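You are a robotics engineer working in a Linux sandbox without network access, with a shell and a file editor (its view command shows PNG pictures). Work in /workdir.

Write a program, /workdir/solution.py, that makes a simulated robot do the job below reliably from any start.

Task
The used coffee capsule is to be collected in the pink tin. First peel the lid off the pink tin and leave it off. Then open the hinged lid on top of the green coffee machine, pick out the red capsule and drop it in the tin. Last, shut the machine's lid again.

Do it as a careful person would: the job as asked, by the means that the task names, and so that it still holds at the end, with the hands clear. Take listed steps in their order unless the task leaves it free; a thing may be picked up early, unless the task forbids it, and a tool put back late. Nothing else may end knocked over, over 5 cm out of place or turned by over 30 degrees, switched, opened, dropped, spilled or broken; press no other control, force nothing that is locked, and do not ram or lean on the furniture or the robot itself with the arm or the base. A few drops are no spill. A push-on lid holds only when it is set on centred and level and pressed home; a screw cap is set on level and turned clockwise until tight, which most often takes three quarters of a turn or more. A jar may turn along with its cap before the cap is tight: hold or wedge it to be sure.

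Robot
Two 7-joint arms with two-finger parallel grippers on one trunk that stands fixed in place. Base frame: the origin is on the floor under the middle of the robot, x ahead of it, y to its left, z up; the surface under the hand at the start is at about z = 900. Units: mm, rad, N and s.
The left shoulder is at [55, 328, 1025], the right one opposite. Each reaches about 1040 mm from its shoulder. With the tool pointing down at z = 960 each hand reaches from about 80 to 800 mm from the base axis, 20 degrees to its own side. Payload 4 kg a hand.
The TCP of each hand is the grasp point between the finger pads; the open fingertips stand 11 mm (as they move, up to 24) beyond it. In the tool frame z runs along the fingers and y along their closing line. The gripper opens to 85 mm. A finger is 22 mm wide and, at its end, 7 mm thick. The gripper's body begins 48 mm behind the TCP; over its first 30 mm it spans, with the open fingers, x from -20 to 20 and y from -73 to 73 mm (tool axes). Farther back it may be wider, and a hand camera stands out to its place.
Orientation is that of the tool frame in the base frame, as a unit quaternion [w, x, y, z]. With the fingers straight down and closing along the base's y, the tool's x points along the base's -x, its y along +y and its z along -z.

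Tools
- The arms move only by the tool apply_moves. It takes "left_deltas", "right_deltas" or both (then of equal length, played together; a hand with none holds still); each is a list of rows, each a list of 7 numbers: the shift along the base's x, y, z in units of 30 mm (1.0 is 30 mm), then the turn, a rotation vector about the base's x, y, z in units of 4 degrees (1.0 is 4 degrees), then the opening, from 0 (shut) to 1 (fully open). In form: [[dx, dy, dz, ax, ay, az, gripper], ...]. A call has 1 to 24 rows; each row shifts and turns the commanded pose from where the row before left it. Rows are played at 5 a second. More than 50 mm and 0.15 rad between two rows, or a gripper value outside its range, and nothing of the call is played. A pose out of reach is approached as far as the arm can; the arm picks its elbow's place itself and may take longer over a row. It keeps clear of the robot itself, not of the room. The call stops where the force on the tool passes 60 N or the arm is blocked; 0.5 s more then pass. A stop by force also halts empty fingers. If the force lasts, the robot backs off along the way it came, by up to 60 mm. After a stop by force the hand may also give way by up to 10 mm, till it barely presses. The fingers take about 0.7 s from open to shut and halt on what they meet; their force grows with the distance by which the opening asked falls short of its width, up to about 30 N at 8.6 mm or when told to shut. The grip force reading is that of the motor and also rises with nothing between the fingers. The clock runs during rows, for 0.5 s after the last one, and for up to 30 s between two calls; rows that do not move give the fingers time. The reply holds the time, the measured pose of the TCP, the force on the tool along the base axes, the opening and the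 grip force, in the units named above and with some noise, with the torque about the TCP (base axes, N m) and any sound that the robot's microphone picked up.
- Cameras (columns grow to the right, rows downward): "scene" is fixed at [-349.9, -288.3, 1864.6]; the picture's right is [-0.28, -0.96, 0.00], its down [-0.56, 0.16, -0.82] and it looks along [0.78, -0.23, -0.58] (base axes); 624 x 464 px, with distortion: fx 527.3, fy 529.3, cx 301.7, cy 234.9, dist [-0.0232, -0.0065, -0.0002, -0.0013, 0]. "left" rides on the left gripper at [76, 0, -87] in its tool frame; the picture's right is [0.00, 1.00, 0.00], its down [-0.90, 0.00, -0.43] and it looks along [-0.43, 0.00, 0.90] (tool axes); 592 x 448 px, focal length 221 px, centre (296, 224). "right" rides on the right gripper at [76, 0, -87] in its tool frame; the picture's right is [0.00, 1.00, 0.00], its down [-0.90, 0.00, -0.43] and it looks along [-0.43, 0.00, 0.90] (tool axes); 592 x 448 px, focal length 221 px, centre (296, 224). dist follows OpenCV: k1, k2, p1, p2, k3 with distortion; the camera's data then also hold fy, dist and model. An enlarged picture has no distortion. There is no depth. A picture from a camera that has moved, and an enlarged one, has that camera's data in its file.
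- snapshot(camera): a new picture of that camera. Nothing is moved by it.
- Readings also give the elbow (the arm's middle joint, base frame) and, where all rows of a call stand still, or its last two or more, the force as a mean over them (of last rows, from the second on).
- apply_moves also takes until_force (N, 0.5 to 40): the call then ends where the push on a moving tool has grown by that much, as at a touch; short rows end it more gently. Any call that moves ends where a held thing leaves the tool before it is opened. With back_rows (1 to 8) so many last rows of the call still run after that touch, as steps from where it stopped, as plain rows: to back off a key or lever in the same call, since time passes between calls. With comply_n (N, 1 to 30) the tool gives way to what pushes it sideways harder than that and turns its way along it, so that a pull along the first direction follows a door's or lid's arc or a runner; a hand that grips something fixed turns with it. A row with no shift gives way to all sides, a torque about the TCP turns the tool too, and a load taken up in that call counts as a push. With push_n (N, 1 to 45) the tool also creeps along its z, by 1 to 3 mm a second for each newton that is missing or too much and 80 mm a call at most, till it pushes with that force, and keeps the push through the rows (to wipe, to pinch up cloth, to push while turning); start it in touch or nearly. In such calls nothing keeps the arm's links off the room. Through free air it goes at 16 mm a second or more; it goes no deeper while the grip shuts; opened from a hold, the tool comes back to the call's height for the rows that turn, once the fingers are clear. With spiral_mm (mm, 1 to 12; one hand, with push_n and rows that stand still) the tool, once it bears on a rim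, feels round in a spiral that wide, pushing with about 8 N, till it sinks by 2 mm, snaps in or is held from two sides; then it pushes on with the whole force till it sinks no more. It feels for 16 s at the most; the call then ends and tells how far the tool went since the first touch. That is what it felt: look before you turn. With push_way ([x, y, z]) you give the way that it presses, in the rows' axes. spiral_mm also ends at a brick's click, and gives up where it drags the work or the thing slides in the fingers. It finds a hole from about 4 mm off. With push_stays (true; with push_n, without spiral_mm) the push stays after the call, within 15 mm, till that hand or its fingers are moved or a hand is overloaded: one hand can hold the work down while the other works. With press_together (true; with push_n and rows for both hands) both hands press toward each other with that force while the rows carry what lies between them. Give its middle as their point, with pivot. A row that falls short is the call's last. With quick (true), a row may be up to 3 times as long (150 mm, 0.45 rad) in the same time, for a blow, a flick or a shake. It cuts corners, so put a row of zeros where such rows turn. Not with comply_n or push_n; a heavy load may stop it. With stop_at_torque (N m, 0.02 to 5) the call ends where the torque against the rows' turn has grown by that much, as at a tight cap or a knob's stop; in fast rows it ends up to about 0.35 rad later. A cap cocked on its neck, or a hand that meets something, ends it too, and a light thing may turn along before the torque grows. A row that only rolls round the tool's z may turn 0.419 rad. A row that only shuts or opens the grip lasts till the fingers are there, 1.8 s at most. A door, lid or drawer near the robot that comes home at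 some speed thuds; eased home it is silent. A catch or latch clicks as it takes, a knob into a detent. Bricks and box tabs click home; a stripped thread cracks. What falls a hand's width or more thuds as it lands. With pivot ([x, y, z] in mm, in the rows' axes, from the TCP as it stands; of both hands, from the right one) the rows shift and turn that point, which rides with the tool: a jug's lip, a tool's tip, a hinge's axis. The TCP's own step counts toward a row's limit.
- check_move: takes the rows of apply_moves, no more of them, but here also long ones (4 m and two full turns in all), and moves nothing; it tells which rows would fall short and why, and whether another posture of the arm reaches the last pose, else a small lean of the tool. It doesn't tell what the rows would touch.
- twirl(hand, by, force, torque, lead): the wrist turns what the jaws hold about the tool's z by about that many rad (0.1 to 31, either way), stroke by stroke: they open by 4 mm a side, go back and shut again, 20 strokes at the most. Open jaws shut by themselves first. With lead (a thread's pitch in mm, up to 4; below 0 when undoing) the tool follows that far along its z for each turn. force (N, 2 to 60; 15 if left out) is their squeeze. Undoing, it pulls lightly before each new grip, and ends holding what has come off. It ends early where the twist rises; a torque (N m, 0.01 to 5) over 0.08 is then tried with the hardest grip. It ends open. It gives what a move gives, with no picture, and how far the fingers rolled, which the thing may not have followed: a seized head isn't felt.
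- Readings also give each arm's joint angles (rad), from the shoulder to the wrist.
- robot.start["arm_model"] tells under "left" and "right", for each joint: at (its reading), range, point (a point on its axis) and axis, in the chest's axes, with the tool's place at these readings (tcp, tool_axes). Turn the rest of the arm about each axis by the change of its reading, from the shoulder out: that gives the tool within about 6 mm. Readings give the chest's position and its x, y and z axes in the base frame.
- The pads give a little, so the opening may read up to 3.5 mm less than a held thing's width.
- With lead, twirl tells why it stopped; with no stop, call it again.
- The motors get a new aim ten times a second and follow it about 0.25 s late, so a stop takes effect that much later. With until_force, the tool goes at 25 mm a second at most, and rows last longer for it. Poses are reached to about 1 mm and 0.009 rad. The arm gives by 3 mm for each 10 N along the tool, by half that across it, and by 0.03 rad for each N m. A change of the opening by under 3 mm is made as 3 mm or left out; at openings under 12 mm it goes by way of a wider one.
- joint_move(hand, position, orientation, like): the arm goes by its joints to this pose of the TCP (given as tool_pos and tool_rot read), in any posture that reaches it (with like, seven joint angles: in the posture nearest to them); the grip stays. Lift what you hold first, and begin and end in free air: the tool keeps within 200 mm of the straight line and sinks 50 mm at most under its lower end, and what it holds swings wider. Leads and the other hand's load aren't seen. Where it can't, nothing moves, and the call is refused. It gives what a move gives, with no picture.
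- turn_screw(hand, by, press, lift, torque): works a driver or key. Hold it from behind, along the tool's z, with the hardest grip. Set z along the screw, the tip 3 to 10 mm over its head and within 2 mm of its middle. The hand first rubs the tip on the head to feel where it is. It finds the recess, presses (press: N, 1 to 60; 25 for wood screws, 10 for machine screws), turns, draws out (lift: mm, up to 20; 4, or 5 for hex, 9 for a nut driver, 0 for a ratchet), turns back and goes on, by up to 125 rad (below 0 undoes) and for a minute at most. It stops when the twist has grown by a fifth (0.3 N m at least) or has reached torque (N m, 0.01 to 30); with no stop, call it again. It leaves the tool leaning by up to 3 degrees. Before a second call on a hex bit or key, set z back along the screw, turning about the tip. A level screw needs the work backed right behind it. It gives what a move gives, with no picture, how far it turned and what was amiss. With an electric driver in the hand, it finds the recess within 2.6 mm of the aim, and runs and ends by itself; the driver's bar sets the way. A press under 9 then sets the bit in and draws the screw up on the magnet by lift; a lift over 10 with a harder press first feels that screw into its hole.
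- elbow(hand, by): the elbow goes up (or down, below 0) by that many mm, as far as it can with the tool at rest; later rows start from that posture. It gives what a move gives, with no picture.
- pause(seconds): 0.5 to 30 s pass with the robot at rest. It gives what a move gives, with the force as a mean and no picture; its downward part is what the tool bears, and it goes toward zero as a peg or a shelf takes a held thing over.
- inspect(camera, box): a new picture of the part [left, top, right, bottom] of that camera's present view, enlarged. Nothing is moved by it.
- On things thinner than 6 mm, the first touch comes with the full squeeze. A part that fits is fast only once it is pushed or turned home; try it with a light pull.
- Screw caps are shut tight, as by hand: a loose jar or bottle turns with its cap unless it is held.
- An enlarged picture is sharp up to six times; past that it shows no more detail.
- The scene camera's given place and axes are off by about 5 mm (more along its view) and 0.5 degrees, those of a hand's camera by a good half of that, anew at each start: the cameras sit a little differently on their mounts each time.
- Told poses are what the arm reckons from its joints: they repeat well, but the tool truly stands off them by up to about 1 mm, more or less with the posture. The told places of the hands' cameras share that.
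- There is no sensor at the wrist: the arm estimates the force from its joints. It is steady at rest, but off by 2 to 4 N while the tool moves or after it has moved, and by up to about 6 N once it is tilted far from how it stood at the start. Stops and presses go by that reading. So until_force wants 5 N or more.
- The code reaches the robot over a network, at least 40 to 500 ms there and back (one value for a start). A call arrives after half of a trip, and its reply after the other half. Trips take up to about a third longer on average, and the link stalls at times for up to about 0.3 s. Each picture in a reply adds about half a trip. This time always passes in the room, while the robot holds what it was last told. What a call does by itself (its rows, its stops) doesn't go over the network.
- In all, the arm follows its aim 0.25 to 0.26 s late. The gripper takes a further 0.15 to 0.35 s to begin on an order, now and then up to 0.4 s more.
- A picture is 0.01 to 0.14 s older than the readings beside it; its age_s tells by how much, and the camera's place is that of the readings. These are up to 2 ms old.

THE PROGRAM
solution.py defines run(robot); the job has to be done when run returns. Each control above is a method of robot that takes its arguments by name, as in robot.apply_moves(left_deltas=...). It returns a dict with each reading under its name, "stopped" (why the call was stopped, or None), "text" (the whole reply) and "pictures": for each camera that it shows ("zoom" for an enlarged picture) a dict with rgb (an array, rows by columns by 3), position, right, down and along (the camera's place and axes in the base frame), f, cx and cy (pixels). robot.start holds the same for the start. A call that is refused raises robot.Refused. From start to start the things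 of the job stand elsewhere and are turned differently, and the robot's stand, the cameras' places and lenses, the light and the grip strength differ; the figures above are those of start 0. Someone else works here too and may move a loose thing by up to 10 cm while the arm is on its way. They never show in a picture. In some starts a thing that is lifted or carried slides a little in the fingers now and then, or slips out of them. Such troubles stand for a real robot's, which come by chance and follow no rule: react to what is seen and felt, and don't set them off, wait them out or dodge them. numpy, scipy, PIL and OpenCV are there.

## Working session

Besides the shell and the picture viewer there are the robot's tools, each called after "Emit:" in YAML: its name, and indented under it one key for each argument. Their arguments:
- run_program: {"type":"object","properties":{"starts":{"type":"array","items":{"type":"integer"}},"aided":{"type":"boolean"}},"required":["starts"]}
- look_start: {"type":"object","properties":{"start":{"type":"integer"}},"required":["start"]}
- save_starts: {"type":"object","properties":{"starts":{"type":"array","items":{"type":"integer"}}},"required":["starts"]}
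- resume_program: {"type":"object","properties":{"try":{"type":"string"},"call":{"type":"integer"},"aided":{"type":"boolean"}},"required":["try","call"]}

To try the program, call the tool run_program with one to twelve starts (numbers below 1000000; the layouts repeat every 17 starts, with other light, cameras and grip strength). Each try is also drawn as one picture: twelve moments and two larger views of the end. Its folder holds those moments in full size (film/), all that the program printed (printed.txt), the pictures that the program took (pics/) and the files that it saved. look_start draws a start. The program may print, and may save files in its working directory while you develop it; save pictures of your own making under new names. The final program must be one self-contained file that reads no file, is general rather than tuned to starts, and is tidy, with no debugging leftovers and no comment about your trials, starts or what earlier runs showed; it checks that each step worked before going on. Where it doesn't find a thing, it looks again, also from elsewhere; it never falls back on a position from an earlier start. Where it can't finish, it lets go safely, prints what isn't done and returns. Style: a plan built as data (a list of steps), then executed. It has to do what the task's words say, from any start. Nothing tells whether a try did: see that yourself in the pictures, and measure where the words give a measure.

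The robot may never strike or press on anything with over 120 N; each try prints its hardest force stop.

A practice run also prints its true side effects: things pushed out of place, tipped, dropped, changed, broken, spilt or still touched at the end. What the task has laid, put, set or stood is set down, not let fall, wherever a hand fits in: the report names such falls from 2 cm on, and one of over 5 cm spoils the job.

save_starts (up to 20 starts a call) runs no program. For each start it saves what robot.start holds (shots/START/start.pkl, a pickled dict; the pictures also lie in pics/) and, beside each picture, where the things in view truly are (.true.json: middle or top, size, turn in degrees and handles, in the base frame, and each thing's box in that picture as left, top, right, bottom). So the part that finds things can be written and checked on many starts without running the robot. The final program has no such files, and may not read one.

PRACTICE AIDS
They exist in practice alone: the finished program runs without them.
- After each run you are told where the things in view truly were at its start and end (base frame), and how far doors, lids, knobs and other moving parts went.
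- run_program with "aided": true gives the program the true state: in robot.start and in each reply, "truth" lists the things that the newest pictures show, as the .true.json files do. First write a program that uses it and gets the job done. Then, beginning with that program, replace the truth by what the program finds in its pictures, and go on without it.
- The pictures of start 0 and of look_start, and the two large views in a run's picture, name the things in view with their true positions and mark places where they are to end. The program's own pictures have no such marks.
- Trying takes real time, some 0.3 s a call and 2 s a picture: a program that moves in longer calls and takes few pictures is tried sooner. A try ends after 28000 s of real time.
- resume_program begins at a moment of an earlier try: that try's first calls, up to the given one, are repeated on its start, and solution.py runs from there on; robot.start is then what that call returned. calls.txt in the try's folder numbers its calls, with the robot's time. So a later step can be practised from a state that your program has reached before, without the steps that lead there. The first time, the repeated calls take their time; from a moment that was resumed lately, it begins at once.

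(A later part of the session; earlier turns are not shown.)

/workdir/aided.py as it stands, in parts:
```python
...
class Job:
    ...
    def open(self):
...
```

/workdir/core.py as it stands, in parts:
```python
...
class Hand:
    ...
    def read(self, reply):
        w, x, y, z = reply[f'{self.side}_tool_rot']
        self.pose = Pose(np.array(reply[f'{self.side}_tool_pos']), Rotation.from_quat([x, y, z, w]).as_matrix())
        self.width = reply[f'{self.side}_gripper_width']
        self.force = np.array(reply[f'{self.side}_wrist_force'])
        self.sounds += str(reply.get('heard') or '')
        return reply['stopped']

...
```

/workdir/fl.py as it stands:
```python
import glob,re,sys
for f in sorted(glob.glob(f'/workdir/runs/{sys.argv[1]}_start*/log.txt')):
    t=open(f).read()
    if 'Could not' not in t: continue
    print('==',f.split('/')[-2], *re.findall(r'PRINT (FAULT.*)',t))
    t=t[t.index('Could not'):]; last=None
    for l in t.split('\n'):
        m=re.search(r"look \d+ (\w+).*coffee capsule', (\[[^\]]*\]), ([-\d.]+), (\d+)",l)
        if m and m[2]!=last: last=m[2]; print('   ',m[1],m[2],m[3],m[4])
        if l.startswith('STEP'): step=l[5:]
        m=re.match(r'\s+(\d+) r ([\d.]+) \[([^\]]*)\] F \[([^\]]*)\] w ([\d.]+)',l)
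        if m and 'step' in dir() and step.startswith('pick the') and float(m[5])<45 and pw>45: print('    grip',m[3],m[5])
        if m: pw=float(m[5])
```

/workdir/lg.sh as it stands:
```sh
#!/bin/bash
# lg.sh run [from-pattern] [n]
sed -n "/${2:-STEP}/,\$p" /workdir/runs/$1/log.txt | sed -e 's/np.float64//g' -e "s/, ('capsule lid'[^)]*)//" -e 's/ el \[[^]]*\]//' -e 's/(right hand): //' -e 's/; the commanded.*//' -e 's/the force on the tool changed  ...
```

```bash
cd /workdir && (cat core.py shim.py fault.py; cat <<'E'

TRIES = 6
def _faults(rnd): return [('pick the capsule','pick_capsule',4,rnd.random()*.7,.5,1), ('pick the capsule','pick_capsule',4,rnd.random(),.5,0)][:rnd.randrange(1,3)]
E
) > solution.py; python -c "import ast;ast.parse(open('solution.py').read())"
```

```text
(no output)
```

Emit:
run_program:
  starts: [81,82,83,84,85,86,87,89]
  aided: true

```text
start 81: the program ran to its end; ended at 404 s after 266 calls; force stops 0; side effects: capsule shelf red on the floor; picture: runs/029_start81/film.png
truly, at the start (base frame, mm): tea tin middle [123.0, -521.0, 956.0], turned -104.0 degrees; capsule lid middle [777.0, -532.0, 1113.0], turned to -0.0 degrees (shut 0.0, open 95.0); lid middle [123.0, -521.0, 1007.0], turned -104.0 degrees; teacup middle [204.0, -707.0, 931.0], turned -154.0 degrees; saucer middle [57.0, -737.0, 910.0], turned -164.0 degrees; waste knob middle [518.0, 229.0, 908.0], turned to -0.0 degrees (shut 0.0, open 70.0); espresso cup middle [281.0, -831.0, 928.0], turned -144.0 degrees; espresso cup middle [189.0, -877.0, 928.0], turned 166.0 degrees; mild roast coffee capsule middle [87.0, -883.0, 913.0], turned -90.0 degrees; ramekin middle [260.0, -767.0, 1456.0], turned -165.0 degrees; dark roast coffee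 capsule middle [28.0, -899.0, 913.0], turned -90.0 degrees; mild roast coffee capsule middle [104.0, -942.0, 913.0], turned -90.0 degrees; decaf coffee capsule middle [-32.0, -916.0, 913.0], turned -90.0 degrees; dark roast coffee capsule middle [44.0, -959.0, 913.0], turned -90.0 degrees; strawberry jam jar middle [368.0, -748.0, 1484.0], turned -165.0 degrees; decaf coffee capsule middle [-16.0, -976.0, 913.0], turned -90.0 degrees
truly, at the end (base frame, mm): tea tin middle [123.0, -522.0, 956.0], turned -119.0 degrees; capsule lid middle [813.0, -571.0, 1194.0], turned to 94.5 degrees (shut 0.0, open 95.0); waste knob middle [518.0, 229.0, 908.0], turned to -0.0 degrees (shut 0.0, open 70.0)
truly, parts that move: capsule lid turns from 0 (shut) to 95 (open) degrees: -0 at the start, -0 to 94.5 on the way, 94.5 at the end; waste knob turns from 0 (shut) to 70 (open) degrees: -0 at the start, -0 to -0 on the way, -0 at the end; large cup button slides from 0 (shut) to 2 (open) mm: -0 at the start, -0 to -0 on the way, -0 at the end; small cup button slides from 0 (shut) to 2 (open) mm: -0 at the start, -0 to -0 on the way, -0 at the end; frother button slides from 0 (shut) to 2 (open) mm: -0 at the start, -0 to -0 on the way, -0 at the end
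128 FAULT pick the capsule 0.42 [721.0, -476.0, 1133.6]
133 Could not pick the capsule: the held thing left the tool (injected)
181 Could not search the worktop: the capsule is not in view
225 Could not search the worktop: the capsule is not in view
272 Could not search the worktop: the capsule is not in view
312 Could not search the worktop: the capsule is not in view
355 Could not search the worktop: the capsule is not in view
400 Could not search the worktop: the capsule is not in view
404 Not done: the capsule is not in the tin; the machine's lid is not shut

start 82: the program ran to its end; ended at 198 s after 104 calls; force stops 0; side effects: none; picture: runs/029_start82/film.png
truly, at the start (base frame, mm): tea tin middle [413.0, -470.0, 956.0], turned 43.0 degrees; capsule lid middle [777.0, -532.0, 1113.0], turned to -0.0 degrees (shut 0.0, open 95.0); lid middle [413.0, -470.0, 1007.0], turned 43.0 degrees; waste knob middle [518.0, 229.0, 908.0], turned to -0.0 degrees (shut 0.0, open 70.0); teacup middle [362.0, -707.0, 931.0], turned -154.0 degrees
truly, at the end (base frame, mm): tea tin middle [412.0, -470.0, 956.0], turned 27.0 degrees; capsule lid middle [777.0, -532.0, 1113.0], turned to -0.0 degrees (shut 0.0, open 95.0);  coffee capsule middle [393.0, -467.0, 917.0], turned -108.0 degrees; cup stand middle [739.0, -492.0, 920.0], turned -137.0 degrees; kitchen roll middle [917.0, -437.0, 1040.0], turned -90.0 degrees; waste knob middle [518.0, 229.0, 908.0], turned to -0.0 degrees (shut 0.0, open 70.0); small cup button middle [872.0, -616.0, 1130.0], slid to -0.0 (shut 0.0, open 2.0); large cup button middle [854.0, -633.0, 1130.0], slid to -0.0 (shut 0.0, open 2.0); coffee machine middle [835.0, -595.0, 1014.0], turned -137.0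 degrees; small white pot middle [761.0, -562.0, 1445.0], turned -90.0 degrees; charger cord middle [964.0, -504.0, 1079.0]; slatted wooden block middle [953.0, -283.0, 1031.0], turned -91.0 degrees; sweetener box middle [816.0, -559.0, 1451.0], turned -165.0 degrees; honey jar middle [713.0, -615.0, 1471.0], turned -145.0 degrees; kitchen roll holder middle [917.0, -437.0, 1064.0], turned -104.0 degrees; small cream jug middle [868.0, -540.0, 1455.0], turned -118.0 degrees
truly, parts that move: capsule lid turns from 0 (shut) to 95 (open) degrees: -0 at the start, -0 to 94.9 on the way, -0 at the end; waste knob turns from 0 (shut) to 70 (open) degrees: -0 at the start, -0 to -0 on the way, -0 at the end; frother button slides from 0 (shut) to 2 (open) mm: -0 at the start, -0 to -0 on the way, -0 at the end; large cup button slides from 0 (shut) to 2 (open) mm: -0 at the start, -0 to -0 on the way, -0 at the end; small cup button slides from 0 (shut) to 2 (open) mm: -0 at the start, -0 to -0 on the way, -0 at the end
128 FAULT pick the capsule 0.08 [741.9, -495.6, 1129.3]
133 Could not pick the capsule: the held thing left the tool (injected)
198 Done: the capsule is in the open tin and the machine's lid is shut.

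start 83: the program ran to its end; ended at 236 s after 136 calls; force stops 0; side effects: none; picture: runs/029_start83/film.png
truly, at the start (base frame, mm): tea tin middle [418.0, -453.0, 956.0], turned -143.0 degrees; capsule lid middle [777.0, -532.0, 1113.0], turned to -0.0 degrees (shut 0.0, open 95.0); lid middle [418.0, -453.0, 1007.0], turned -143.0 degrees; waste knob middle [518.0, 229.0, 908.0], turned to -0.0 degrees (shut 0.0, open 70.0)
truly, at the end (base frame, mm): tea tin middle [416.0, -450.0, 956.0], turned -145.0 degrees; capsule lid middle [777.0, -532.0, 1113.0], turned to -0.0 degrees (shut 0.0, open 95.0); cup stand middle [739.0, -492.0, 920.0], turned -137.0 degrees; kitchen roll middle [917.0, -437.0, 1040.0], turned -90.0 degrees; waste knob middle [518.0, 229.0, 908.0], turned to -0.0 degrees (shut 0.0, open 70.0); large cup button middle [854.0, -633.0, 1130.0], slid to -0.0 (shut 0.0, open 2.0); small cup button middle [872.0, -616.0, 1130.0], slid to -0.0 (shut 0.0, open 2.0); coffee machine middle [835.0, -595.0, 1014.0], turned -137.0 degrees; small white pot middle [761.0, -562.0, 1445.0], turned -90.0 degrees; charger cord middle [964.0, -504.0, 1079.0]; slatted wooden block middle [953.0, -283.0, 1031.0], turned -91.0 degrees; sweetener box middle [816.0, -559.0, 1451.0], turned -165.0 degrees; honey jar middle [713.0, -615.0, 1471.0], turned -145.0 degrees; kitchen roll holder middle [917.0, -437.0, 1064.0], turned -104.0 degrees; small cream jug middle [868.0, -540.0, 1455.0], turned -118.0 degrees; ristretto coffee capsule middle [816.0, -559.0, 1482.0], turned -90.0 degrees
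truly, parts that move: capsule lid turns from 0 (shut) to 95 (open) degrees: -0 at the start, -0 to 94.9 on the way, -0 at the end; waste knob turns from 0 (shut) to 70 (open) degrees: -0 at the start, -0 to -0 on the way, -0 at the end; frother button slides from 0 (shut) to 2 (open) mm: -0 at the start, -0 to -0 on the way, -0 at the end; small cup button slides from 0 (shut) to 2 (open) mm: -0 at the start, -0 to -0 on the way, -0 at the end; large cup button slides from 0 (shut) to 2 (open) mm: -0 at the start, -0 to -0 on the way, -0 at the end
36 Could not hold the tin with the left hand: it found no way there; nothing moved
158 FAULT pick the capsule 0.51 [714.6, -465.8, 1135.2]
163 Could not pick the capsule: the held thing left the tool (injected)
236 Done: the capsule is in the open tin and the machine's lid is shut.

start 84: the program ran to its end; ended at 268 s after 134 calls; force stops 0; side effects: none; picture: runs/029_start84/film.png
truly, at the start (base frame, mm): tea tin middle [350.0, -464.0, 956.0], turned 118.0 degrees; capsule lid middle [777.0, -532.0, 1113.0], turned to -0.0 degrees (shut 0.0, open 95.0); lid middle [350.0, -464.0, 1007.0], turned 118.0 degrees; waste knob middle [518.0, 229.0, 908.0], turned to -0.0 degrees (shut 0.0, open 70.0)
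truly, at the end (base frame, mm): tea tin middle [350.0, -464.0, 956.0], turned 118.0 degrees; capsule lid middle [777.0, -532.0, 1113.0], turned to -0.0 degrees (shut 0.0, open 95.0); cup stand middle [739.0, -492.0, 920.0], turned -137.0 degrees; kitchen roll middle [917.0, -437.0, 1040.0], turned -90.0 degrees; waste knob middle [518.0, 229.0, 908.0], turned to -0.0 degrees (shut 0.0, open 70.0); small cup button middle [872.0, -616.0, 1130.0], slid to -0.0 (shut 0.0, open 2.0); large cup button middle [854.0, -633.0, 1130.0], slid to -0.0 (shut 0.0, open 2.0); coffee machine middle [835.0, -595.0, 1014.0], turned -137.0 degrees; small white pot middle [761.0, -562.0, 1445.0], turned -90.0 degrees; charger cord middle [964.0, -504.0, 1079.0]; slatted wooden block middle [953.0, -283.0, 1031.0], turned -91.0 degrees; sweetener box middle [816.0, -559.0, 1451.0], turned -165.0 degrees; honey jar middle [713.0, -615.0, 1471.0], turned -145.0 degrees; small cream jug middle [868.0, -540.0, 1455.0], turned -118.0 degrees; kitchen roll holder middle [917.0, -437.0, 1064.0], turned -104.0 degrees; ristretto coffee capsule middle [816.0, -559.0, 1482.0], turned -90.0 degrees
truly, parts that move: capsule lid turns from 0 (shut) to 95 (open) degrees: -0 at the start, -0 to 94.9 on the way, -0 at the end; waste knob turns from 0 (shut) to 70 (open) degrees: -0 at the start, -0 to -0 on the way, -0 at the end; frother button slides from 0 (shut) to 2 (open) mm: -0 at the start, -0 to -0 on the way, -0 at the end; large cup button slides from 0 (shut) to 2 (open) mm: -0 at the start, -0 to -0 on the way, -0 at the end; small cup button slides from 0 (shut) to 2 (open) mm: -0 at the start, -0 to -0 on the way, -0 at the end
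134 FAULT pick the capsule 0.63 [714.0, -465.9, 1134.8]
140 Could not pick the capsule: the held thing left the tool (injected)
180 FAULT pick the capsule 0.41 [733.7, -487.8, 1111.6]
185 Could not pick the capsule: the held thing left the tool (injected)
268 Done: the capsule is in the open tin and the machine's lid is shut.

start 85: the program ran to its end; ended at 208 s after 115 calls; force stops 0; side effects: none; picture: runs/029_start85/film.png
truly, at the start (base frame, mm): tea tin middle [313.0, -572.0, 956.0], turned -69.0 degrees; capsule lid middle [777.0, -532.0, 1113.0], turned to -0.0 degrees (shut 0.0, open 95.0); teacup middle [147.0, -707.0, 931.0], turned -154.0 degrees; lid middle [313.0, -572.0, 1007.0], turned -69.0 degrees; espresso cup middle [223.0, -831.0, 928.0], turned -144.0 degrees; waste knob middle [518.0, 229.0, 908.0], turned to -0.0 degrees (shut 0.0, open 70.0); saucer middle [0.0, -737.0, 910.0], turned -164.0 degrees; espresso cup middle [132.0, -877.0, 928.0], turned 166.0 degrees; mild roast coffee capsule middle [30.0, -883.0, 913.0], turned -90.0 degrees; ramekin middle [260.0, -767.0, 1456.0], turned -165.0 degrees; mild roast coffee capsule middle [47.0, -942.0, 913.0], turned -90.0 degrees; dark roast coffee capsule middle [-30.0, -899.0, 913.0], turned -90.0 degrees; dark roast coffee capsule middle [-13.0, -959.0, 913.0], turned -90.0 degrees; strawberry jam jar middle [368.0, -748.0, 1484.0], turned -165.0 degrees
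truly, at the end (base frame, mm): tea tin middle [313.0, -573.0, 956.0], turned -69.0 degrees; capsule lid middle [777.0, -532.0, 1113.0], turned to -0.0 degrees (shut 0.0, open 95.0); cup stand middle [739.0, -492.0, 920.0], turned -137.0 degrees; kitchen roll middle [917.0, -437.0, 1040.0], turned -90.0 degrees; waste knob middle [518.0, 229.0, 908.0], turned to -0.0 degrees (shut 0.0, open 70.0); large cup button middle [854.0, -633.0, 1130.0], slid to -0.0 (shut 0.0, open 2.0); small cup button middle [872.0, -616.0, 1130.0], slid to -0.0 (shut 0.0, open 2.0); coffee machine middle [835.0, -595.0, 1014.0], turned -137.0 degrees; small white pot middle [761.0, -562.0, 1445.0], turned -90.0 degrees; lid middle [455.0, -483.0, 909.0], turned -69.0 degrees; charger cord middle [964.0, -504.0, 1079.0]; slatted wooden block middle [953.0, -283.0, 1031.0], turned -91.0 degrees; sweetener box middle [816.0, -559.0, 1451.0], turned -165.0 degrees; honey jar middle [713.0, -615.0, 1471.0], turned -145.0 degrees; kitchen roll holder middle [917.0, -437.0, 1064.0], turned -104.0 degrees; small cream jug middle [868.0, -540.0, 1455.0], turned -118.0 degrees
truly, parts that move: capsule lid turns from 0 (shut) to 95 (open) degrees: -0 at the start, -0 to 95 on the way, -0 at the end; waste knob turns from 0 (shut) to 70 (open) degrees: -0 at the start, -0 to -0 on the way, -0 at the end; small cup button slides from 0 (shut) to 2 (open) mm: -0 at the start, -0 to -0 on the way, -0 at the end; large cup button slides from 0 (shut) to 2 (open) mm: -0 at the start, -0 to -0 on the way, -0 at the end; frother button slides from 0 (shut) to 2 (open) mm: -0 at the start, -0 to -0 on the way, -0 at the end
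123 FAULT pick the capsule 0.59 [714.9, -464.4, 1135.3]
129 Could not pick the capsule: the held thing left the tool (injected)
162 FAULT pick the capsule 0.08 [736.3, -481.7, 1103.9]
167 Could not pick the capsule: the held thing left the tool (injected)
208 Done: the capsule is in the open tin and the machine's lid is shut.

start 86: the program ran to its end; ended at 299 s after 133 calls; force stops 0; side effects: none; picture: runs/029_start86/film.png
truly, at the start (base frame, mm): tea tin middle [273.0, -632.0, 956.0], turned 92.0 degrees; capsule lid middle [727.0, -582.0, 1113.0], turned to -0.0 degrees (shut 0.0, open 95.0); lid middle [273.0, -632.0, 1007.0], turned 92.0 degrees; teacup middle [276.0, -757.0, 931.0], turned -154.0 degrees; saucer middle [129.0, -787.0, 910.0], turned -164.0 degrees; waste knob middle [468.0, 179.0, 908.0], turned to -0.0 degrees (shut 0.0, open 70.0); mild roast coffee capsule middle [159.0, -933.0, 913.0], turned -90.0 degrees; espresso cup middle [260.0, -927.0, 928.0], turned 166.0 degrees; espresso cup middle [352.0, -881.0, 928.0], turned -144.0 degrees; ramekin middle [210.0, -817.0, 1456.0], turned -165.0 degrees; dark roast coffee capsule middle [99.0, -949.0, 913.0], turned -90.0 degrees; decaf coffee capsule middle [39.0, -966.0, 913.0], turned -90.0 degrees; mild roast coffee capsule middle [175.0, -992.0, 913.0], turned -90.0 degrees; strawberry jam jar middle [318.0, -798.0, 1484.0], turned -165.0 degrees; dark roast coffee capsule middle [115.0, -1009.0, 913.0], turned -90.0 degrees; tap spout middle [762.0, 133.0, 1148.0], turned to 0.0 degrees (shut -15.0, open 95.0)
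truly, at the end (base frame, mm): tea tin middle [271.0, -634.0, 956.0], turned 93.0 degrees; capsule lid middle [726.0, -582.0, 1113.0], turned to -0.0 degrees (shut 0.0, open 95.0);  coffee capsule middle [285.0, -634.0, 917.0], turned -102.0 degrees; cup stand middle [689.0, -542.0, 920.0], turned -137.0 degrees; kitchen roll middle [867.0, -487.0, 1040.0], turned -90.0 degrees; waste knob middle [468.0, 179.0, 908.0], turned to -0.0 degrees (shut 0.0, open 70.0); lid middle [438.0, -537.0, 909.0], turned 93.0 degrees; large cup button middle [804.0, -683.0, 1130.0], slid to -0.0 (shut 0.0, open 2.0); small cup button middle [822.0, -666.0, 1130.0], slid to -0.0 (shut 0.0, open 2.0); coffee machine middle [785.0, -645.0, 1014.0], turned -137.0 degrees; small white pot middle [711.0, -612.0, 1445.0], turned -90.0 degrees; charger cord middle [914.0, -554.0, 1079.0]; slatted wooden block middle [903.0, -333.0, 1031.0], turned -91.0 degrees; sweetener box middle [766.0, -609.0, 1451.0], turned -165.0 degrees; honey jar middle [663.0, -665.0, 1471.0], turned -145.0 degrees; kitchen roll holder middle [867.0, -487.0, 1064.0], turned -104.0 degrees
truly, parts that move: capsule lid turns from 0 (shut) to 95 (open) degrees: -0 at the start, -0 to 94 on the way, -0 at the end; waste knob turns from 0 (shut) to 70 (open) degrees: -0 at the start, -0 to -0 on the way, -0 at the end; tap spout turns from -15 (shut) to 95 (open) degrees: 0 at the start, 0 to 0 on the way, 0 at the end; large cup button slides from 0 (shut) to 2 (open) mm: -0 at the start, -0 to -0 on the way, -0 at the end; small cup button slides from 0 (shut) to 2 (open) mm: -0 at the start, -0 to -0 on the way, -0 at the end; frother button slides from 0 (shut) to 2 (open) mm: -0 at the start, -0 to -0 on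 the way, -0 at the end
170 FAULT pick the capsule 0.12 [691.6, -549.7, 1130.2]
176 Could not pick the capsule: the held thing left the tool (injected)
210 FAULT pick the capsule 0.76 [737.2, -594.7, 1123.7]
217 Could not pick the capsule: the held thing left the tool (injected)
299 Done: the capsule is in the open tin and the machine's lid is shut.

start 87: the program ran to its end; ended at 197 s after 101 calls; force stops 0; side effects: none; picture: runs/029_start87/film.png
truly, at the start (base frame, mm): tea tin middle [254.0, -440.0, 956.0], turned -97.0 degrees; capsule lid middle [777.0, -532.0, 1113.0], turned to -0.0 degrees (shut 0.0, open 95.0); lid middle [254.0, -440.0, 1007.0], turned -97.0 degrees; waste knob middle [518.0, 229.0, 908.0], turned to -0.0 degrees (shut 0.0, open 70.0); teacup middle [253.0, -566.0, 931.0], turned -154.0 degrees; espresso cup middle [329.0, -690.0, 928.0], turned -144.0 degrees; saucer middle [106.0, -597.0, 910.0], turned -164.0 degrees
truly, at the end (base frame, mm): tea tin middle [253.0, -440.0, 956.0], turned -96.0 degrees; capsule lid middle [777.0, -532.0, 1113.0], turned to -0.0 degrees (shut 0.0, open 95.0); cup stand middle [739.0, -492.0, 920.0], turned -137.0 degrees; kitchen roll middle [917.0, -437.0, 1040.0], turned -90.0 degrees; waste knob middle [518.0, 229.0, 908.0], turned to -0.0 degrees (shut 0.0, open 70.0); small cup button middle [872.0, -616.0, 1130.0], slid to -0.0 (shut 0.0, open 2.0); large cup button middle [854.0, -633.0, 1130.0], slid to -0.0 (shut 0.0, open 2.0); coffee machine middle [835.0, -595.0, 1014.0], turned -137.0 degrees; small white pot middle [761.0, -562.0, 1445.0], turned -90.0 degrees; charger cord middle [964.0, -504.0, 1079.0]; slatted wooden block middle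 [953.0, -283.0, 1031.0], turned -91.0 degrees; lid middle [413.0, -485.0, 909.0], turned -96.0 degrees; sweetener box middle [816.0, -559.0, 1451.0], turned -165.0 degrees; honey jar middle [713.0, -615.0, 1471.0], turned -145.0 degrees; kitchen roll holder middle [917.0, -437.0, 1064.0], turned -104.0 degrees; small cream jug middle [868.0, -540.0, 1455.0], turned -118.0 degrees
truly, parts that move: capsule lid turns from 0 (shut) to 95 (open) degrees: -0 at the start, -0 to 94.4 on the way, -0 at the end; waste knob turns from 0 (shut) to 70 (open) degrees: -0 at the start, -0 to -0 on the way, -0 at the end; frother button slides from 0 (shut) to 2 (open) mm: -0 at the start, -0 to -0 on the way, -0 at the end; large cup button slides from 0 (shut) to 2 (open) mm: -0 at the start, -0 to -0 on the way, -0 at the end; small cup button slides from 0 (shut) to 2 (open) mm: -0 at the start, -0 to -0 on the way, -0 at the end
123 FAULT pick the capsule 0.02 [742.8, -495.9, 1130.1]
128 Could not pick the capsule: the held thing left the tool (injected)
197 Done: the capsule is in the open tin and the machine's lid is shut.

start 89: the program ran to its end; ended at 304 s after 142 calls; force stops 0; side effects: none; picture: runs/029_start89/film.png
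truly, at the start (base frame, mm): capsule lid middle [208.0, -961.0, 1113.0], turned to -0.0 degrees (shut 0.0, open 95.0); waste knob middle [564.0, -240.0, 908.0], turned to -0.0 degrees (shut 0.0, open 70.0); tap spout middle [739.0, -480.0, 1148.0], turned to 0.0 degrees (shut -15.0, open 95.0); sink plug middle [527.0, -366.0, 752.0], turned -135.0 degrees; tap lever middle [726.0, -524.0, 1012.0], turned to 0.0 degrees (shut 0.0, open 30.0); tap temperature collar middle [738.0, -512.0, 963.0], turned to -0.0 degrees (shut -30.0, open 45.0)
truly, at the end (base frame, mm): tea tin middle [-10.0, -721.0, 956.0], turned 8.0 degrees; capsule lid middle [207.0, -1014.0, 1194.0], turned to 94.9 degrees (shut 0.0, open 95.0);  coffee capsule middle [206.0, -929.0, 1085.0], turned -136.0 degrees; lid middle [268.0, -686.0, 909.0], turned -22.0 degrees; cup stand middle [210.0, -906.0, 920.0], turned 178.0 degrees; small white pot middle [176.0, -971.0, 1445.0], turned -135.0 degrees; honey jar middle [105.0, -974.0, 1471.0], turned 170.0 degrees
truly, parts that move: capsule lid turns from 0 (shut) to 95 (open) degrees: -0 at the start, -0 to 95 on the way, 94.9 at the end; waste knob turns from 0 (shut) to 70 (open) degrees: -0 at the start, -0 to -0 on the way, -0 at the end; tap spout turns from -15 (shut) to 95 (open) degrees: 0 at the start, 0 to 0 on the way, 0 at the end; tap lever turns from 0 (shut) to 30 (open) degrees: 0 at the start, 0 to 0 on the way, 0 at the end; tap temperature collar turns from -30 (shut) to 45 (open) degrees: -0 at the start, -0 to -0 on the way, -0 at the end; small cup button slides from 0 (shut) to 2 (open) mm: -0 at the start, -0 to -0 on the way, -0 at the end; large cup button slides from 0 (shut) to 2 (open) mm: -0 at the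 start, -0 to -0 on the way, -0 at the end; frother button slides from 0 (shut) to 2 (open) mm: -0 at the start, -0 to -0 on the way, -0 at the end
180 FAULT pick the capsule 0.58 [213.9, -865.7, 1133.3]
187 Could not pick the capsule: the held thing left the tool (injected)
208 Could not find the capsule: the right hand fell short of its aim
225 Could not find the capsule: the right hand fell short of its aim
242 Could not find the capsule: the right hand fell short of its aim
260 Could not find the capsule: the right hand fell short of its aim
277 Could not find the capsule: the right hand fell short of its aim
294 Could not find the capsule: the right hand fell short of its aim
304 Not done: the capsule is not in the tin; the machine's lid is not shut
```

```bash
cd /workdir && ./lg.sh 029_start89 "STEP measure the machine" 62 200; python fl.py 029; ./lg.sh 029_start83 "STEP take the tin to" 40 200
```

```text
STEP measure the machine
 62 r 139.5 [ 227.5 -758.6 1220.1] F [-2.4 -1.8 1.6] w 85.3 q [-1.3 -0.1 -0.5 2. 1.3 0.8 -1.7] 
 look 12 measure_machine [('tea tin', [-10.0, -721.0, 956.0], 8.0, 0), ('lid', [268.0, -686.0, 909.0], -22.0, 0)]
 64 r 142.9 [ 212.8 -819.7 1113.7] F [-2.7 -2.8 2.2] w 85.3 q [-1.4 0.2 -0.6 2.4 2.2 1.1 -2.6] 
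 look 13 measure_machine [('tea tin', [-10.0, -721.0, 956.0], 8.0, 0), ('lid', [268.0, -686.0, 909.0], -22.0, 0)]
STEP open the machine's lid
 66 r 145.7 [ 214.2 -818.3 1113. ] F [-2.2 -2.4 2.8] w 47.2 q [-1.4 0.3 -0.6 2.4 2.2 1.2 -2.6] 
 67 r 147.1 [ 213.9 -848.8 1108.3] F [-3.1 -1.9 2.8] w 47.2 q [-1.4 0.3 -0.6 2.3 2.3 1.1 -2.6] 
 68 r 149.1 [ 212.7 -870.5 1104.3] F [-2.3 -1.7 3. ] w 47.2 q [-1.4 0.4 -0.6 2.3 2.3 1.1 -2.6] 
 69 r 150.8 [ 212.6 -870.1 1104.5] F [-3.5 -1.2 3.1] w 23.8 q [-1.4 0.4 -0.6 2.3 2.3 1.1 -2.6] 
 70 r 156.6 [ 210.1 -994.1 1271.2] F [-5.3 -0.9 -2.3] w 23.8 q [-1.5 0.3 -0.5 1.7 1.9 0.6 -1.9] 
 71 r 159.2 [ 209. -994.7 1271.8] F [-2.2 -1.3 3.5] w 47.9 q [-1.5 0.3 -0.5 1.7 1.9 0.6 -1.9] 
 72 r 161.2 [ 212.3 -924.4 1286.3] F [-2. -2.7 4.7] w 47.9 q [-1.5 0.1 -0.5 1.8 1.8 0.6 -1.9] 
STEP find the capsule
 73 r 163.2 [ 214.9 -830.6 1200.1] F [-3.6 -3.1 2.6] w 47.9 q [-1.4 0. -0.5 2.2 2.1 0.8 -2.3] 
 74 r 164.9 [ 214.2 -868. 1114.7] F [-3.5 -3.1 2.1] w 47.9 q [-1.4 0.4 -0.6 2.3 2.4 1.2 -2.6] 
 look 14 sight_capsule [('tea tin', [-10.0, -721.0, 956.0], 8.0, 0), ('lid', [268.0, -686.0, 909.0], -22.0, 0), (' coffee capsule', [208.0, -975.0, 1085.0], -135.0, 0)]
STEP pick the capsule
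 76 r 170.6 [ 211.1 -965.1 1103.5] F [-2.2 -1.3 4.4] w 47.9 q [-1.5 0.5 -0.5 2.1 2.5 1.1 -2.6] 
 77 r 173.3 [ 211.5 -964.5 1097.5] F [-3.3 -1.7 4.7] w 47.9 q [-1.5 0.5 -0.5 2.1 2.5 1.1 -2.6] stopped in row 8 TOUCH
 78 r 175.2 [ 211.7 -964.8 1097.5] F [-3. -2. 5.3] w 47.9 q [-1.5 0.6 -0.5 2.1 2.5 1.1 -2.6] stopped in row 4 TOUCH
 79 r 176.3 [ 211.6 -964.8 1097.6] F [-2.7 -2. 4.4] w 47.9 q [-1.5 0.5 -0.5 2.1 2.5 1.1 -2.6] 
 80 r 178.1 [ 211.8 -964.5 1098.5] F [-2.3 -1.8 4.9] w 25.6 q [-1.5 0.5 -0.5 2.1 2.5 1.1 -2.6] 
 81 r 180.5 [ 211.5 -964.5 1123.7] F [-3. -2.4 3.2] w 25.6 q [-1.5 0.5 -0.5 2.1 2.5 1. -2.6] 
PRINT FAULT pick the capsule 0.58 [213.9, -865.7, 1133.3]
 84 r 187.4 [ 213.9 -865.7 1133.3] F [-1.9 -1.7 3.6] w 0.0 q [-1.4 0.3 -0.5 2.3 2.3 1.1 -2.6] the held thing left the tool (injected) 
PRINT Could not pick the capsule: the held thing left the tool (injected)
 85 r 189.1 [ 213.9 -865.7 1133.3] F [-2. -1.7 3.5] w 24.1 q [-1.4 0.3 -0.5 2.3 2.3 1.1 -2.6] 
 86 r 190.3 [ 213.9 -865.7 1133.3] F [-2. -1.7 3.6] w 24.1 q [-1.4 0.3 -0.5 2.3 2.3 1.1 -2.6] 
 87 r 192.7 [ 216.1 -775.5 1143.6] F [-3.2 -1.3 4.3] w 24.1 q [-1.3 0.2 -0.6 2.5 2.1 1.2 -2.6] 
 88 r 193.8 [ 215.9 -776. 1143.2] F [-3.4 -1.2 4.1] w 24.1 q [-1.3 0.2 -0.6 2.5 2.1 1.2 -2.6] 
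 89 r 198.9 [ 163.5 -624.8 1190.4] F [ 0. -1.3 1.1] w 24.1 q [-0.6 -0.3 0.4 1.7 0.2 1.4 -0.2] 
 90 r 202.2 [ 164.7 -624.2 1189.8] F [-0.5 0.3 0.3] w 24.1 q [-1.2 -0.3 0. 1.7 0. 1.4 -0. ] 
STEP find the capsule
 91 r 205.8 [ 213.2 -831.4 1200. ] F [-2.3 -1.7 4.2] w 46.8 q [-2.8 -0.7 -1.2 2.2 0.6 -0.3 -1.2] 
 92 r 207.5 [ 212.3 -852.6 1150.3] F [-2.1 -2.4 2.9] w 46.8 q [-3.1 -0.8 -1.4 2.3 0.3 -0.6 -1. ] 
PRINT Could not find the capsule: the right hand fell short of its aim
 93 r 208.7 [ 212.5 -852.6 1150.5] F [-2.2 -2.4 2.9] w 46.8 q [-3.1 -0.8 -1.4 2.3 0.3 -0.6 -1. ] 
 94 r 210.9 [ 214. -762.9 1163. ] F [-3.2 -2.6 3. ] w 46.8 q [-2.7 -0.8 -1.2 2.4 0.3 -0.4 -1. ] 
 95 r 212.0 [ 214.3 -763.1 1163. ] F [-3.3 -2.5 3.2] w 46.8 q [-2.7 -0.8 -1.2 2.4 0.3 -0.4 -1. ] 
 96 r 215.5 [ 166.8 -623.8 1190.6] F [ 0.9 -0.4 1.1] w 46.8 q [-1.2 -0.3 -0. 1.7 0. 1.4 -0. ] 
 97 r 216.8 [ 165.9 -624.3 1190.8] F [ 1. -0.3 1.2] w 46.8 q [-1.2 -0.2 -0. 1.7 0. 1.4 -0. ] 
STEP measure the machine
 98 r 219.8 [ 215. -762.4 1219.7] F [-1.4 -1.1 1.2] w 85.0 q [-2. -0.4 -0.9 2.1 0.9 0.3 -1.2] 
 look 15 measure_machine [('tea tin', [-10.0, -721.0, 956.0], 8.0, 0), ('lid', [268.0, -686.0, 909.0], -22.0, 0), (' coffee capsule', [206.0, -929.0, 1085.0], -136.0, 0)]
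STEP find the capsule
 100 r 223.0 [ 213.6 -832.1 1200. ] F [-2. -2. 3.3] w 46.8 q [-2.9 -0.8 -1.2 2.2 0.8 -0.4 -1.4] 
 101 r 224.8 [ 212.7 -852.1 1151.8] F [-3.1 -2. 3.2] w 46.8 q [-3.1 -0.8 -1.4 2.3 0.4 -0.6 -1.1] 
PRINT Could not find the capsule: the right hand fell short of its aim
 102 r 226.0 [ 212.8 -852.2 1152.1] F [-3.1 -1.9 3.2] w 46.8 q [-3.1 -0.8 -1.4 2.3 0.4 -0.6 -1.1] 
 103 r 228.1 [ 214.7 -762.4 1164.2] F [-2.8 -0.8 2.9] w 46.8 q [-2.7 -0.8 -1.2 2.4 0.4 -0.4 -1.1] 
 104 r 229.3 [ 214.8 -762.9 1164.4] F [-2.8 -0.8 3. ] w 46.8 q [-2.7 -0.8 -1.2 2.4 0.4 -0.4 -1.1] 
 105 r 233.0 [ 166.8 -623.7 1191.5] F [ 0.8 -1.7 0.6] w 46.8 q [-1.1 -0.3 0.1 1.7 0. 1.4 -0. ] 
 106 r 234.3 [ 166.7 -623.7 1189.9] F [ 0.5 -2. 1.1] w 46.8 q [-1.2 -0.2 0. 1.7 0. 1.4 -0. ] 
STEP measure the machine
 107 r 237.3 [ 214.7 -761.9 1220.4] F [-2.1 -1.7 3.3] w 85.0 q [-2. -0.4 -0.9 2.1 0.9 0.4 -1.2] 
 look 16 measure_machine [('tea tin', [-10.0, -721.0, 956.0], 8.0, 0), ('lid', [268.0, -686.0, 909.0], -22.0, 0), (' coffee capsule', [206.0, -929.0, 1085.0], -136.0, 0)]
STEP find the capsule
 109 r 240.4 [ 212.8 -831.6 1200.3] F [-1.8 -1.2 3.1] w 46.8 q [-2.9 -0.8 -1.2 2.2 0.8 -0.4 -1.4] 
 110 r 242.4 [ 212.2 -852.8 1150.5] F [-2.1 -2.9 2.8] w 46.8 q [-3.1 -0.8 -1.4 2.3 0.3 -0.5 -1. ] 
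PRINT Could not find the capsule: the right hand fell short of its aim
 111 r 243.6 [ 212.2 -852.9 1150.6] F [-2.2 -2.9 2.9] w 46.8 q [-3.1 -0.8 -1.4 2.3 0.3 -0.5 -1. ] 
== 029_start81 FAULT pick the capsule 0.42 [721.0, -476.0, 1133.6]
    sight_capsule [303.0, -97.0, 13.0] -80.0 104
== 029_start82 FAULT pick the capsule 0.08 [741.9, -495.6, 1129.3]
    sight_capsule [786.0, -542.0, 1093.0] -104.0 49
    grip  781.3 -537.  1099.4 31.6
    aim_capsule [417.0, -471.0, 1066.0] -132.0 113
    sight_tin [393.0, -467.0, 917.0] -108.0 104
== 029_start83 FAULT pick the capsule 0.51 [714.6, -465.8, 1135.2]
    sight_capsule [787.0, -543.0, 1085.0] -90.0 0
    grip  782.6 -538.  1099.6 25.2
    sight_capsule [747.0, -501.0, 1085.0] -90.0 0
    grip  734.7 -489.5 1091.2 30.4
    aim_capsule [419.0, -451.0, 1058.0] -84.0 64
    sight_tin [430.0, -444.0, 917.0] -179.0 104
== 029_start84 FAULT pick the capsule 0.63 [714.0, -465.9, 1134.8] FAULT pick the capsule 0.41 [733.7, -487.8, 1111.6]
    sight_capsule [746.0, -500.0, 1085.0] -91.0 0
    grip  733.5 -488.  1090.5 30.4
    sight_capsule [751.0, -506.0, 1085.0] -91.0 0
    grip  739.6 -492.6 1091.2 29.6
    aim_capsule [354.0, -466.0, 1057.0] -91.0 64
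    sight_tin [351.0, -447.0, 917.0] -50.0 104
== 029_start85 FAULT pick the capsule 0.59 [714.9, -464.4, 1135.3] FAULT pick the capsule 0.08 [736.3, -481.7, 1103.9]
    sight_capsule [747.0, -496.0, 1085.0] -96.0 0
    grip  736.3 -481.7 1089.5 31.2
    aim_capsule [307.0, -565.0, 1050.0] -113.0 64
    sight_tin [297.0, -568.0, 917.0] 72.0 104
== 029_start86 FAULT pick the capsule 0.12 [691.6, -549.7, 1130.2] FAULT pick the capsule 0.76 [737.2, -594.7, 1123.7]
    sight_capsule [743.0, -595.0, 1093.0] -83.0 64
    grip  737.6 -593.7 1098.7 37.4
    sight_capsule [735.0, -592.0, 1085.0] -78.0 0
    grip  730.7 -589.9 1099.3 26.1
    aim_capsule [268.0, -631.0, 1063.0] -111.0 63
    sight_tin [285.0, -634.0, 917.0] -102.0 180
== 029_start87 FAULT pick the capsule 0.02 [742.8, -495.9, 1130.1]
    sight_capsule [788.0, -544.0, 1085.0] -150.0 104
    grip  781.1 -537.8 1099.3 32.9
    aim_capsule [255.0, -440.0, 1058.0] -165.0 168
    sight_tin [248.0, -446.0, 917.0] 25.0 0
== 029_start89 FAULT pick the capsule 0.58 [213.9, -865.7, 1133.3]
    measure_machine [206.0, -929.0, 1085.0] -136.0 0
STEP take the tin to where both hands reach it
 19 r 31.2 [ 417.2 -452.9 1035.9] F [-0.5 0. 0.8] w 85.2 q [-0.6 0.2 -0.4 1.7 0.1 1.3 -0.7] 
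 look 9 hover_over_tin [('tea tin', [418.0, -453.0, 956.0], -143.0, 0), ('lid', [418.0, -453.0, 1007.0], -143.0, 0)]
 21 r 32.4 [ 415.1 -449.3 1036.1] F [ 0.4 -0.4 0.2] w 85.2 q [-0.6 0.2 -0.4 1.7 0.1 1.3 -0.7] 
 22 r 34.2 [ 415.1 -449.2 1012.9] F [ 0.5 -1.4 1.1] w 85.2 q [-0.6 0.2 -0.4 1.7 0.1 1.2 -0.7] 
 23 r 35.9 [ 415.1 -449.3 1013.8] F [ 0.2 -1.2 2.8] w 81.9 q [-0.6 0.2 -0.4 1.7 0.1 1.2 -0.7] 
STEP hold the tin with the left hand
PRINT Could not hold the tin with the left hand: it found no way there; nothing moved
 24 r 37.0 [ 415. -449.2 1013.9] F [ 0.3 -1.4 0.6] w 81.9 q [-0.6 0.2 -0.4 1.7 0.1 1.2 -0.7] stopped in row 2 TOUCH
 25 r 38.1 [ 415. -449.2 1013.9] F [ 1. -0.8 0.9] w 81.9 q [-0.6 0.2 -0.4 1.7 0.1 1.2 -0.7] stopped in row 2 TOUCH
 26 r 39.1 [ 415. -449.2 1013.8] F [ 1.1 -0.8 0.4] w 85.2 q [-0.6 0.2 -0.4 1.7 0.1 1.2 -0.7] 
 27 r 41.0 [ 414.3 -449.3 1042.8] F [ 0.9 -1.1 -0.7] w 85.2 q [-0.6 0.2 -0.4 1.7 0.1 1.3 -0.7] 
 28 r 42.4 [ 328.8 -420.8 1042.1] F [ 2. -0.8 0.6] w 85.2 q [-0.7 -0. -0.3 1.9 -0. 1.3 -0.6] 
 29 r 44.6 [ 348.2 -427.8 1190.3] F [-0.3 -0.6 0.9] w 85.2 q [-0.6 -0.3 -0.2 1.7 -0.1 1.4 0.1] 
 30 r 46.1 [ 348.7 -428.1 1189.9] F [ 0.3 -0.2 1.8] w 85.2 q [-0.3 -0.3 0. 1.7 0. 1.4 0. ] 
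STEP look at the tin
 31 r 47.7 [ 371.9 -435.8 1074.6] F [ 0.4 -0.7 1.9] w 85.2 q [-0.3 -0.2 0. 2. 0. 1. 0. ] 
 look 10 sight_tin [('tea tin', [419.0, -453.0, 956.0], -144.0, 0), ('lid', [419.0, -453.0, 1007.0], -144.0, 0)]
STEP take the tin to where both hands reach it
 33 r 50.5 [ 417.3 -452.6 1035.3] F [ 0.2 -0.5 1. ] w 85.2 q [-0.3 0.2 0. 1.7 -0. 1.3 -0.6] 
 look 11 hover_over_tin [('tea tin', [419.0, -453.0, 956.0], -144.0, 0), ('lid', [419.0, -453.0, 1007.0], -144.0, 0)]
 35 r 51.8 [ 416.3 -449.6 1035.2] F [ 1.8 -1.1 -0.2] w 85.2 q [-0.3 0.2 0. 1.7 -0. 1.3 -0.6] 
 36 r 53.5 [ 415.8 -449.7 1012.6] F [ 0.4 -0.9 1. ] w 85.2 q [-0.3 0.2 0. 1.7 -0. 1.2 -0.6] 
 37 r 55.4 [ 415.7 -449.9 1013.2] F [ 0.5 -1.2 1.2] w 81.9 q [-0.3 0.2 0. 1.7 -0. 1.2 -0.6] 
 38 r 56.6 [ 415.9 -449.6 1019.6] F [ 0.4 -0.6 -3.6] w 81.9 q [-0.3 0.2 0. 1.7 -0. 1.2 -0.6] 
 39 r 58.0 [ 438.8 -483.7 1019.2] F [-0.1 0.9 -3.2] w 81.9 q [-0.4 0.3 0. 1.6 -0. 1.2 -0.5] 
 40 r 58.9 [ 438.9 -484.5 1013.4] F [ 0.5 -0.7 0.3] w 81.9 q [-0.4 0.3 0. 1.6 -0. 1.2 -0.5] 
STEP hold the tin with the left hand
 41 l 68.5 [ 369.9 -389.9 1016.3] F [-1.7 -2.2 0.4] w 85.2 q [ 1.6 0.7 0.5 1.6 -0.4 -0.3 0. ] 
 42 l 69.7 [ 394.4 -423.6 969.1] F [-3. -2.4 0.7] w 85.2 q [ 1.5 0.9 0.4 1.5 -0.4 -0.3 -0. ] 
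 43 l 72.8 [ 430.1 -472. 945.2] F [-2.1 -1. 1.4] w 85.2 q [ 1.4 1. 0.4 1.2 -0.4 -0.2 -0. ] 
 44 l 74.5 [ 430.3 -471.5 945.5] F [-1.4 1.5 1.5] w 73.6 q [ 1.4 1. 0.4 1.2 -0.4 -0.2 -0. ] 
STEP peel the lid off the tin
 45 r 76.2 [ 438.6 -483.9 1017.1] F [ 0.1 -1.3 0.5] w 81.9 q [-0.3 0.3 0. 1.6 0.1 1.3 -0.6] pop
 46 r 78.4 [ 439.1 -484.5 1043.1] F [ 0.5 0.2 -1. ] w 81.9 q [-0.4 0.3 0. 1.6 -0. 1.3 -0.5] 
STEP lay the lid aside
 47 r 80.9 [ 312.8 -592.2 1043.4] F [1.3 0.5 0.1] w 81.9 q [-0.7 0.1 0.2 1.7 -0. 1.3 -0.1] 
 48 r 82.0 [ 312. -591.6 990.6] F [ 0.9 -0.4 0.3] w 81.9 q [-0.7 0.2 0.2 1.8 -0. 1.1 -0.1] 
 49 r 86.2 [ 312.8 -592.7 915.9] F [ 0.1 -1.5 0.1] w 81.9 q [-0.7 0.3 0.2 2. -0.1 0.9 -0.1] stopped in row 17 TOUCH
 50 r 87.3 [ 313.2 -592. 915.9] F [ 0.7 -1.2 0.2] w 81.9 q [-0.7 0.3 0.2 2. -0.1 0.9 -0.1] stopped in row 2 TOUCH
```

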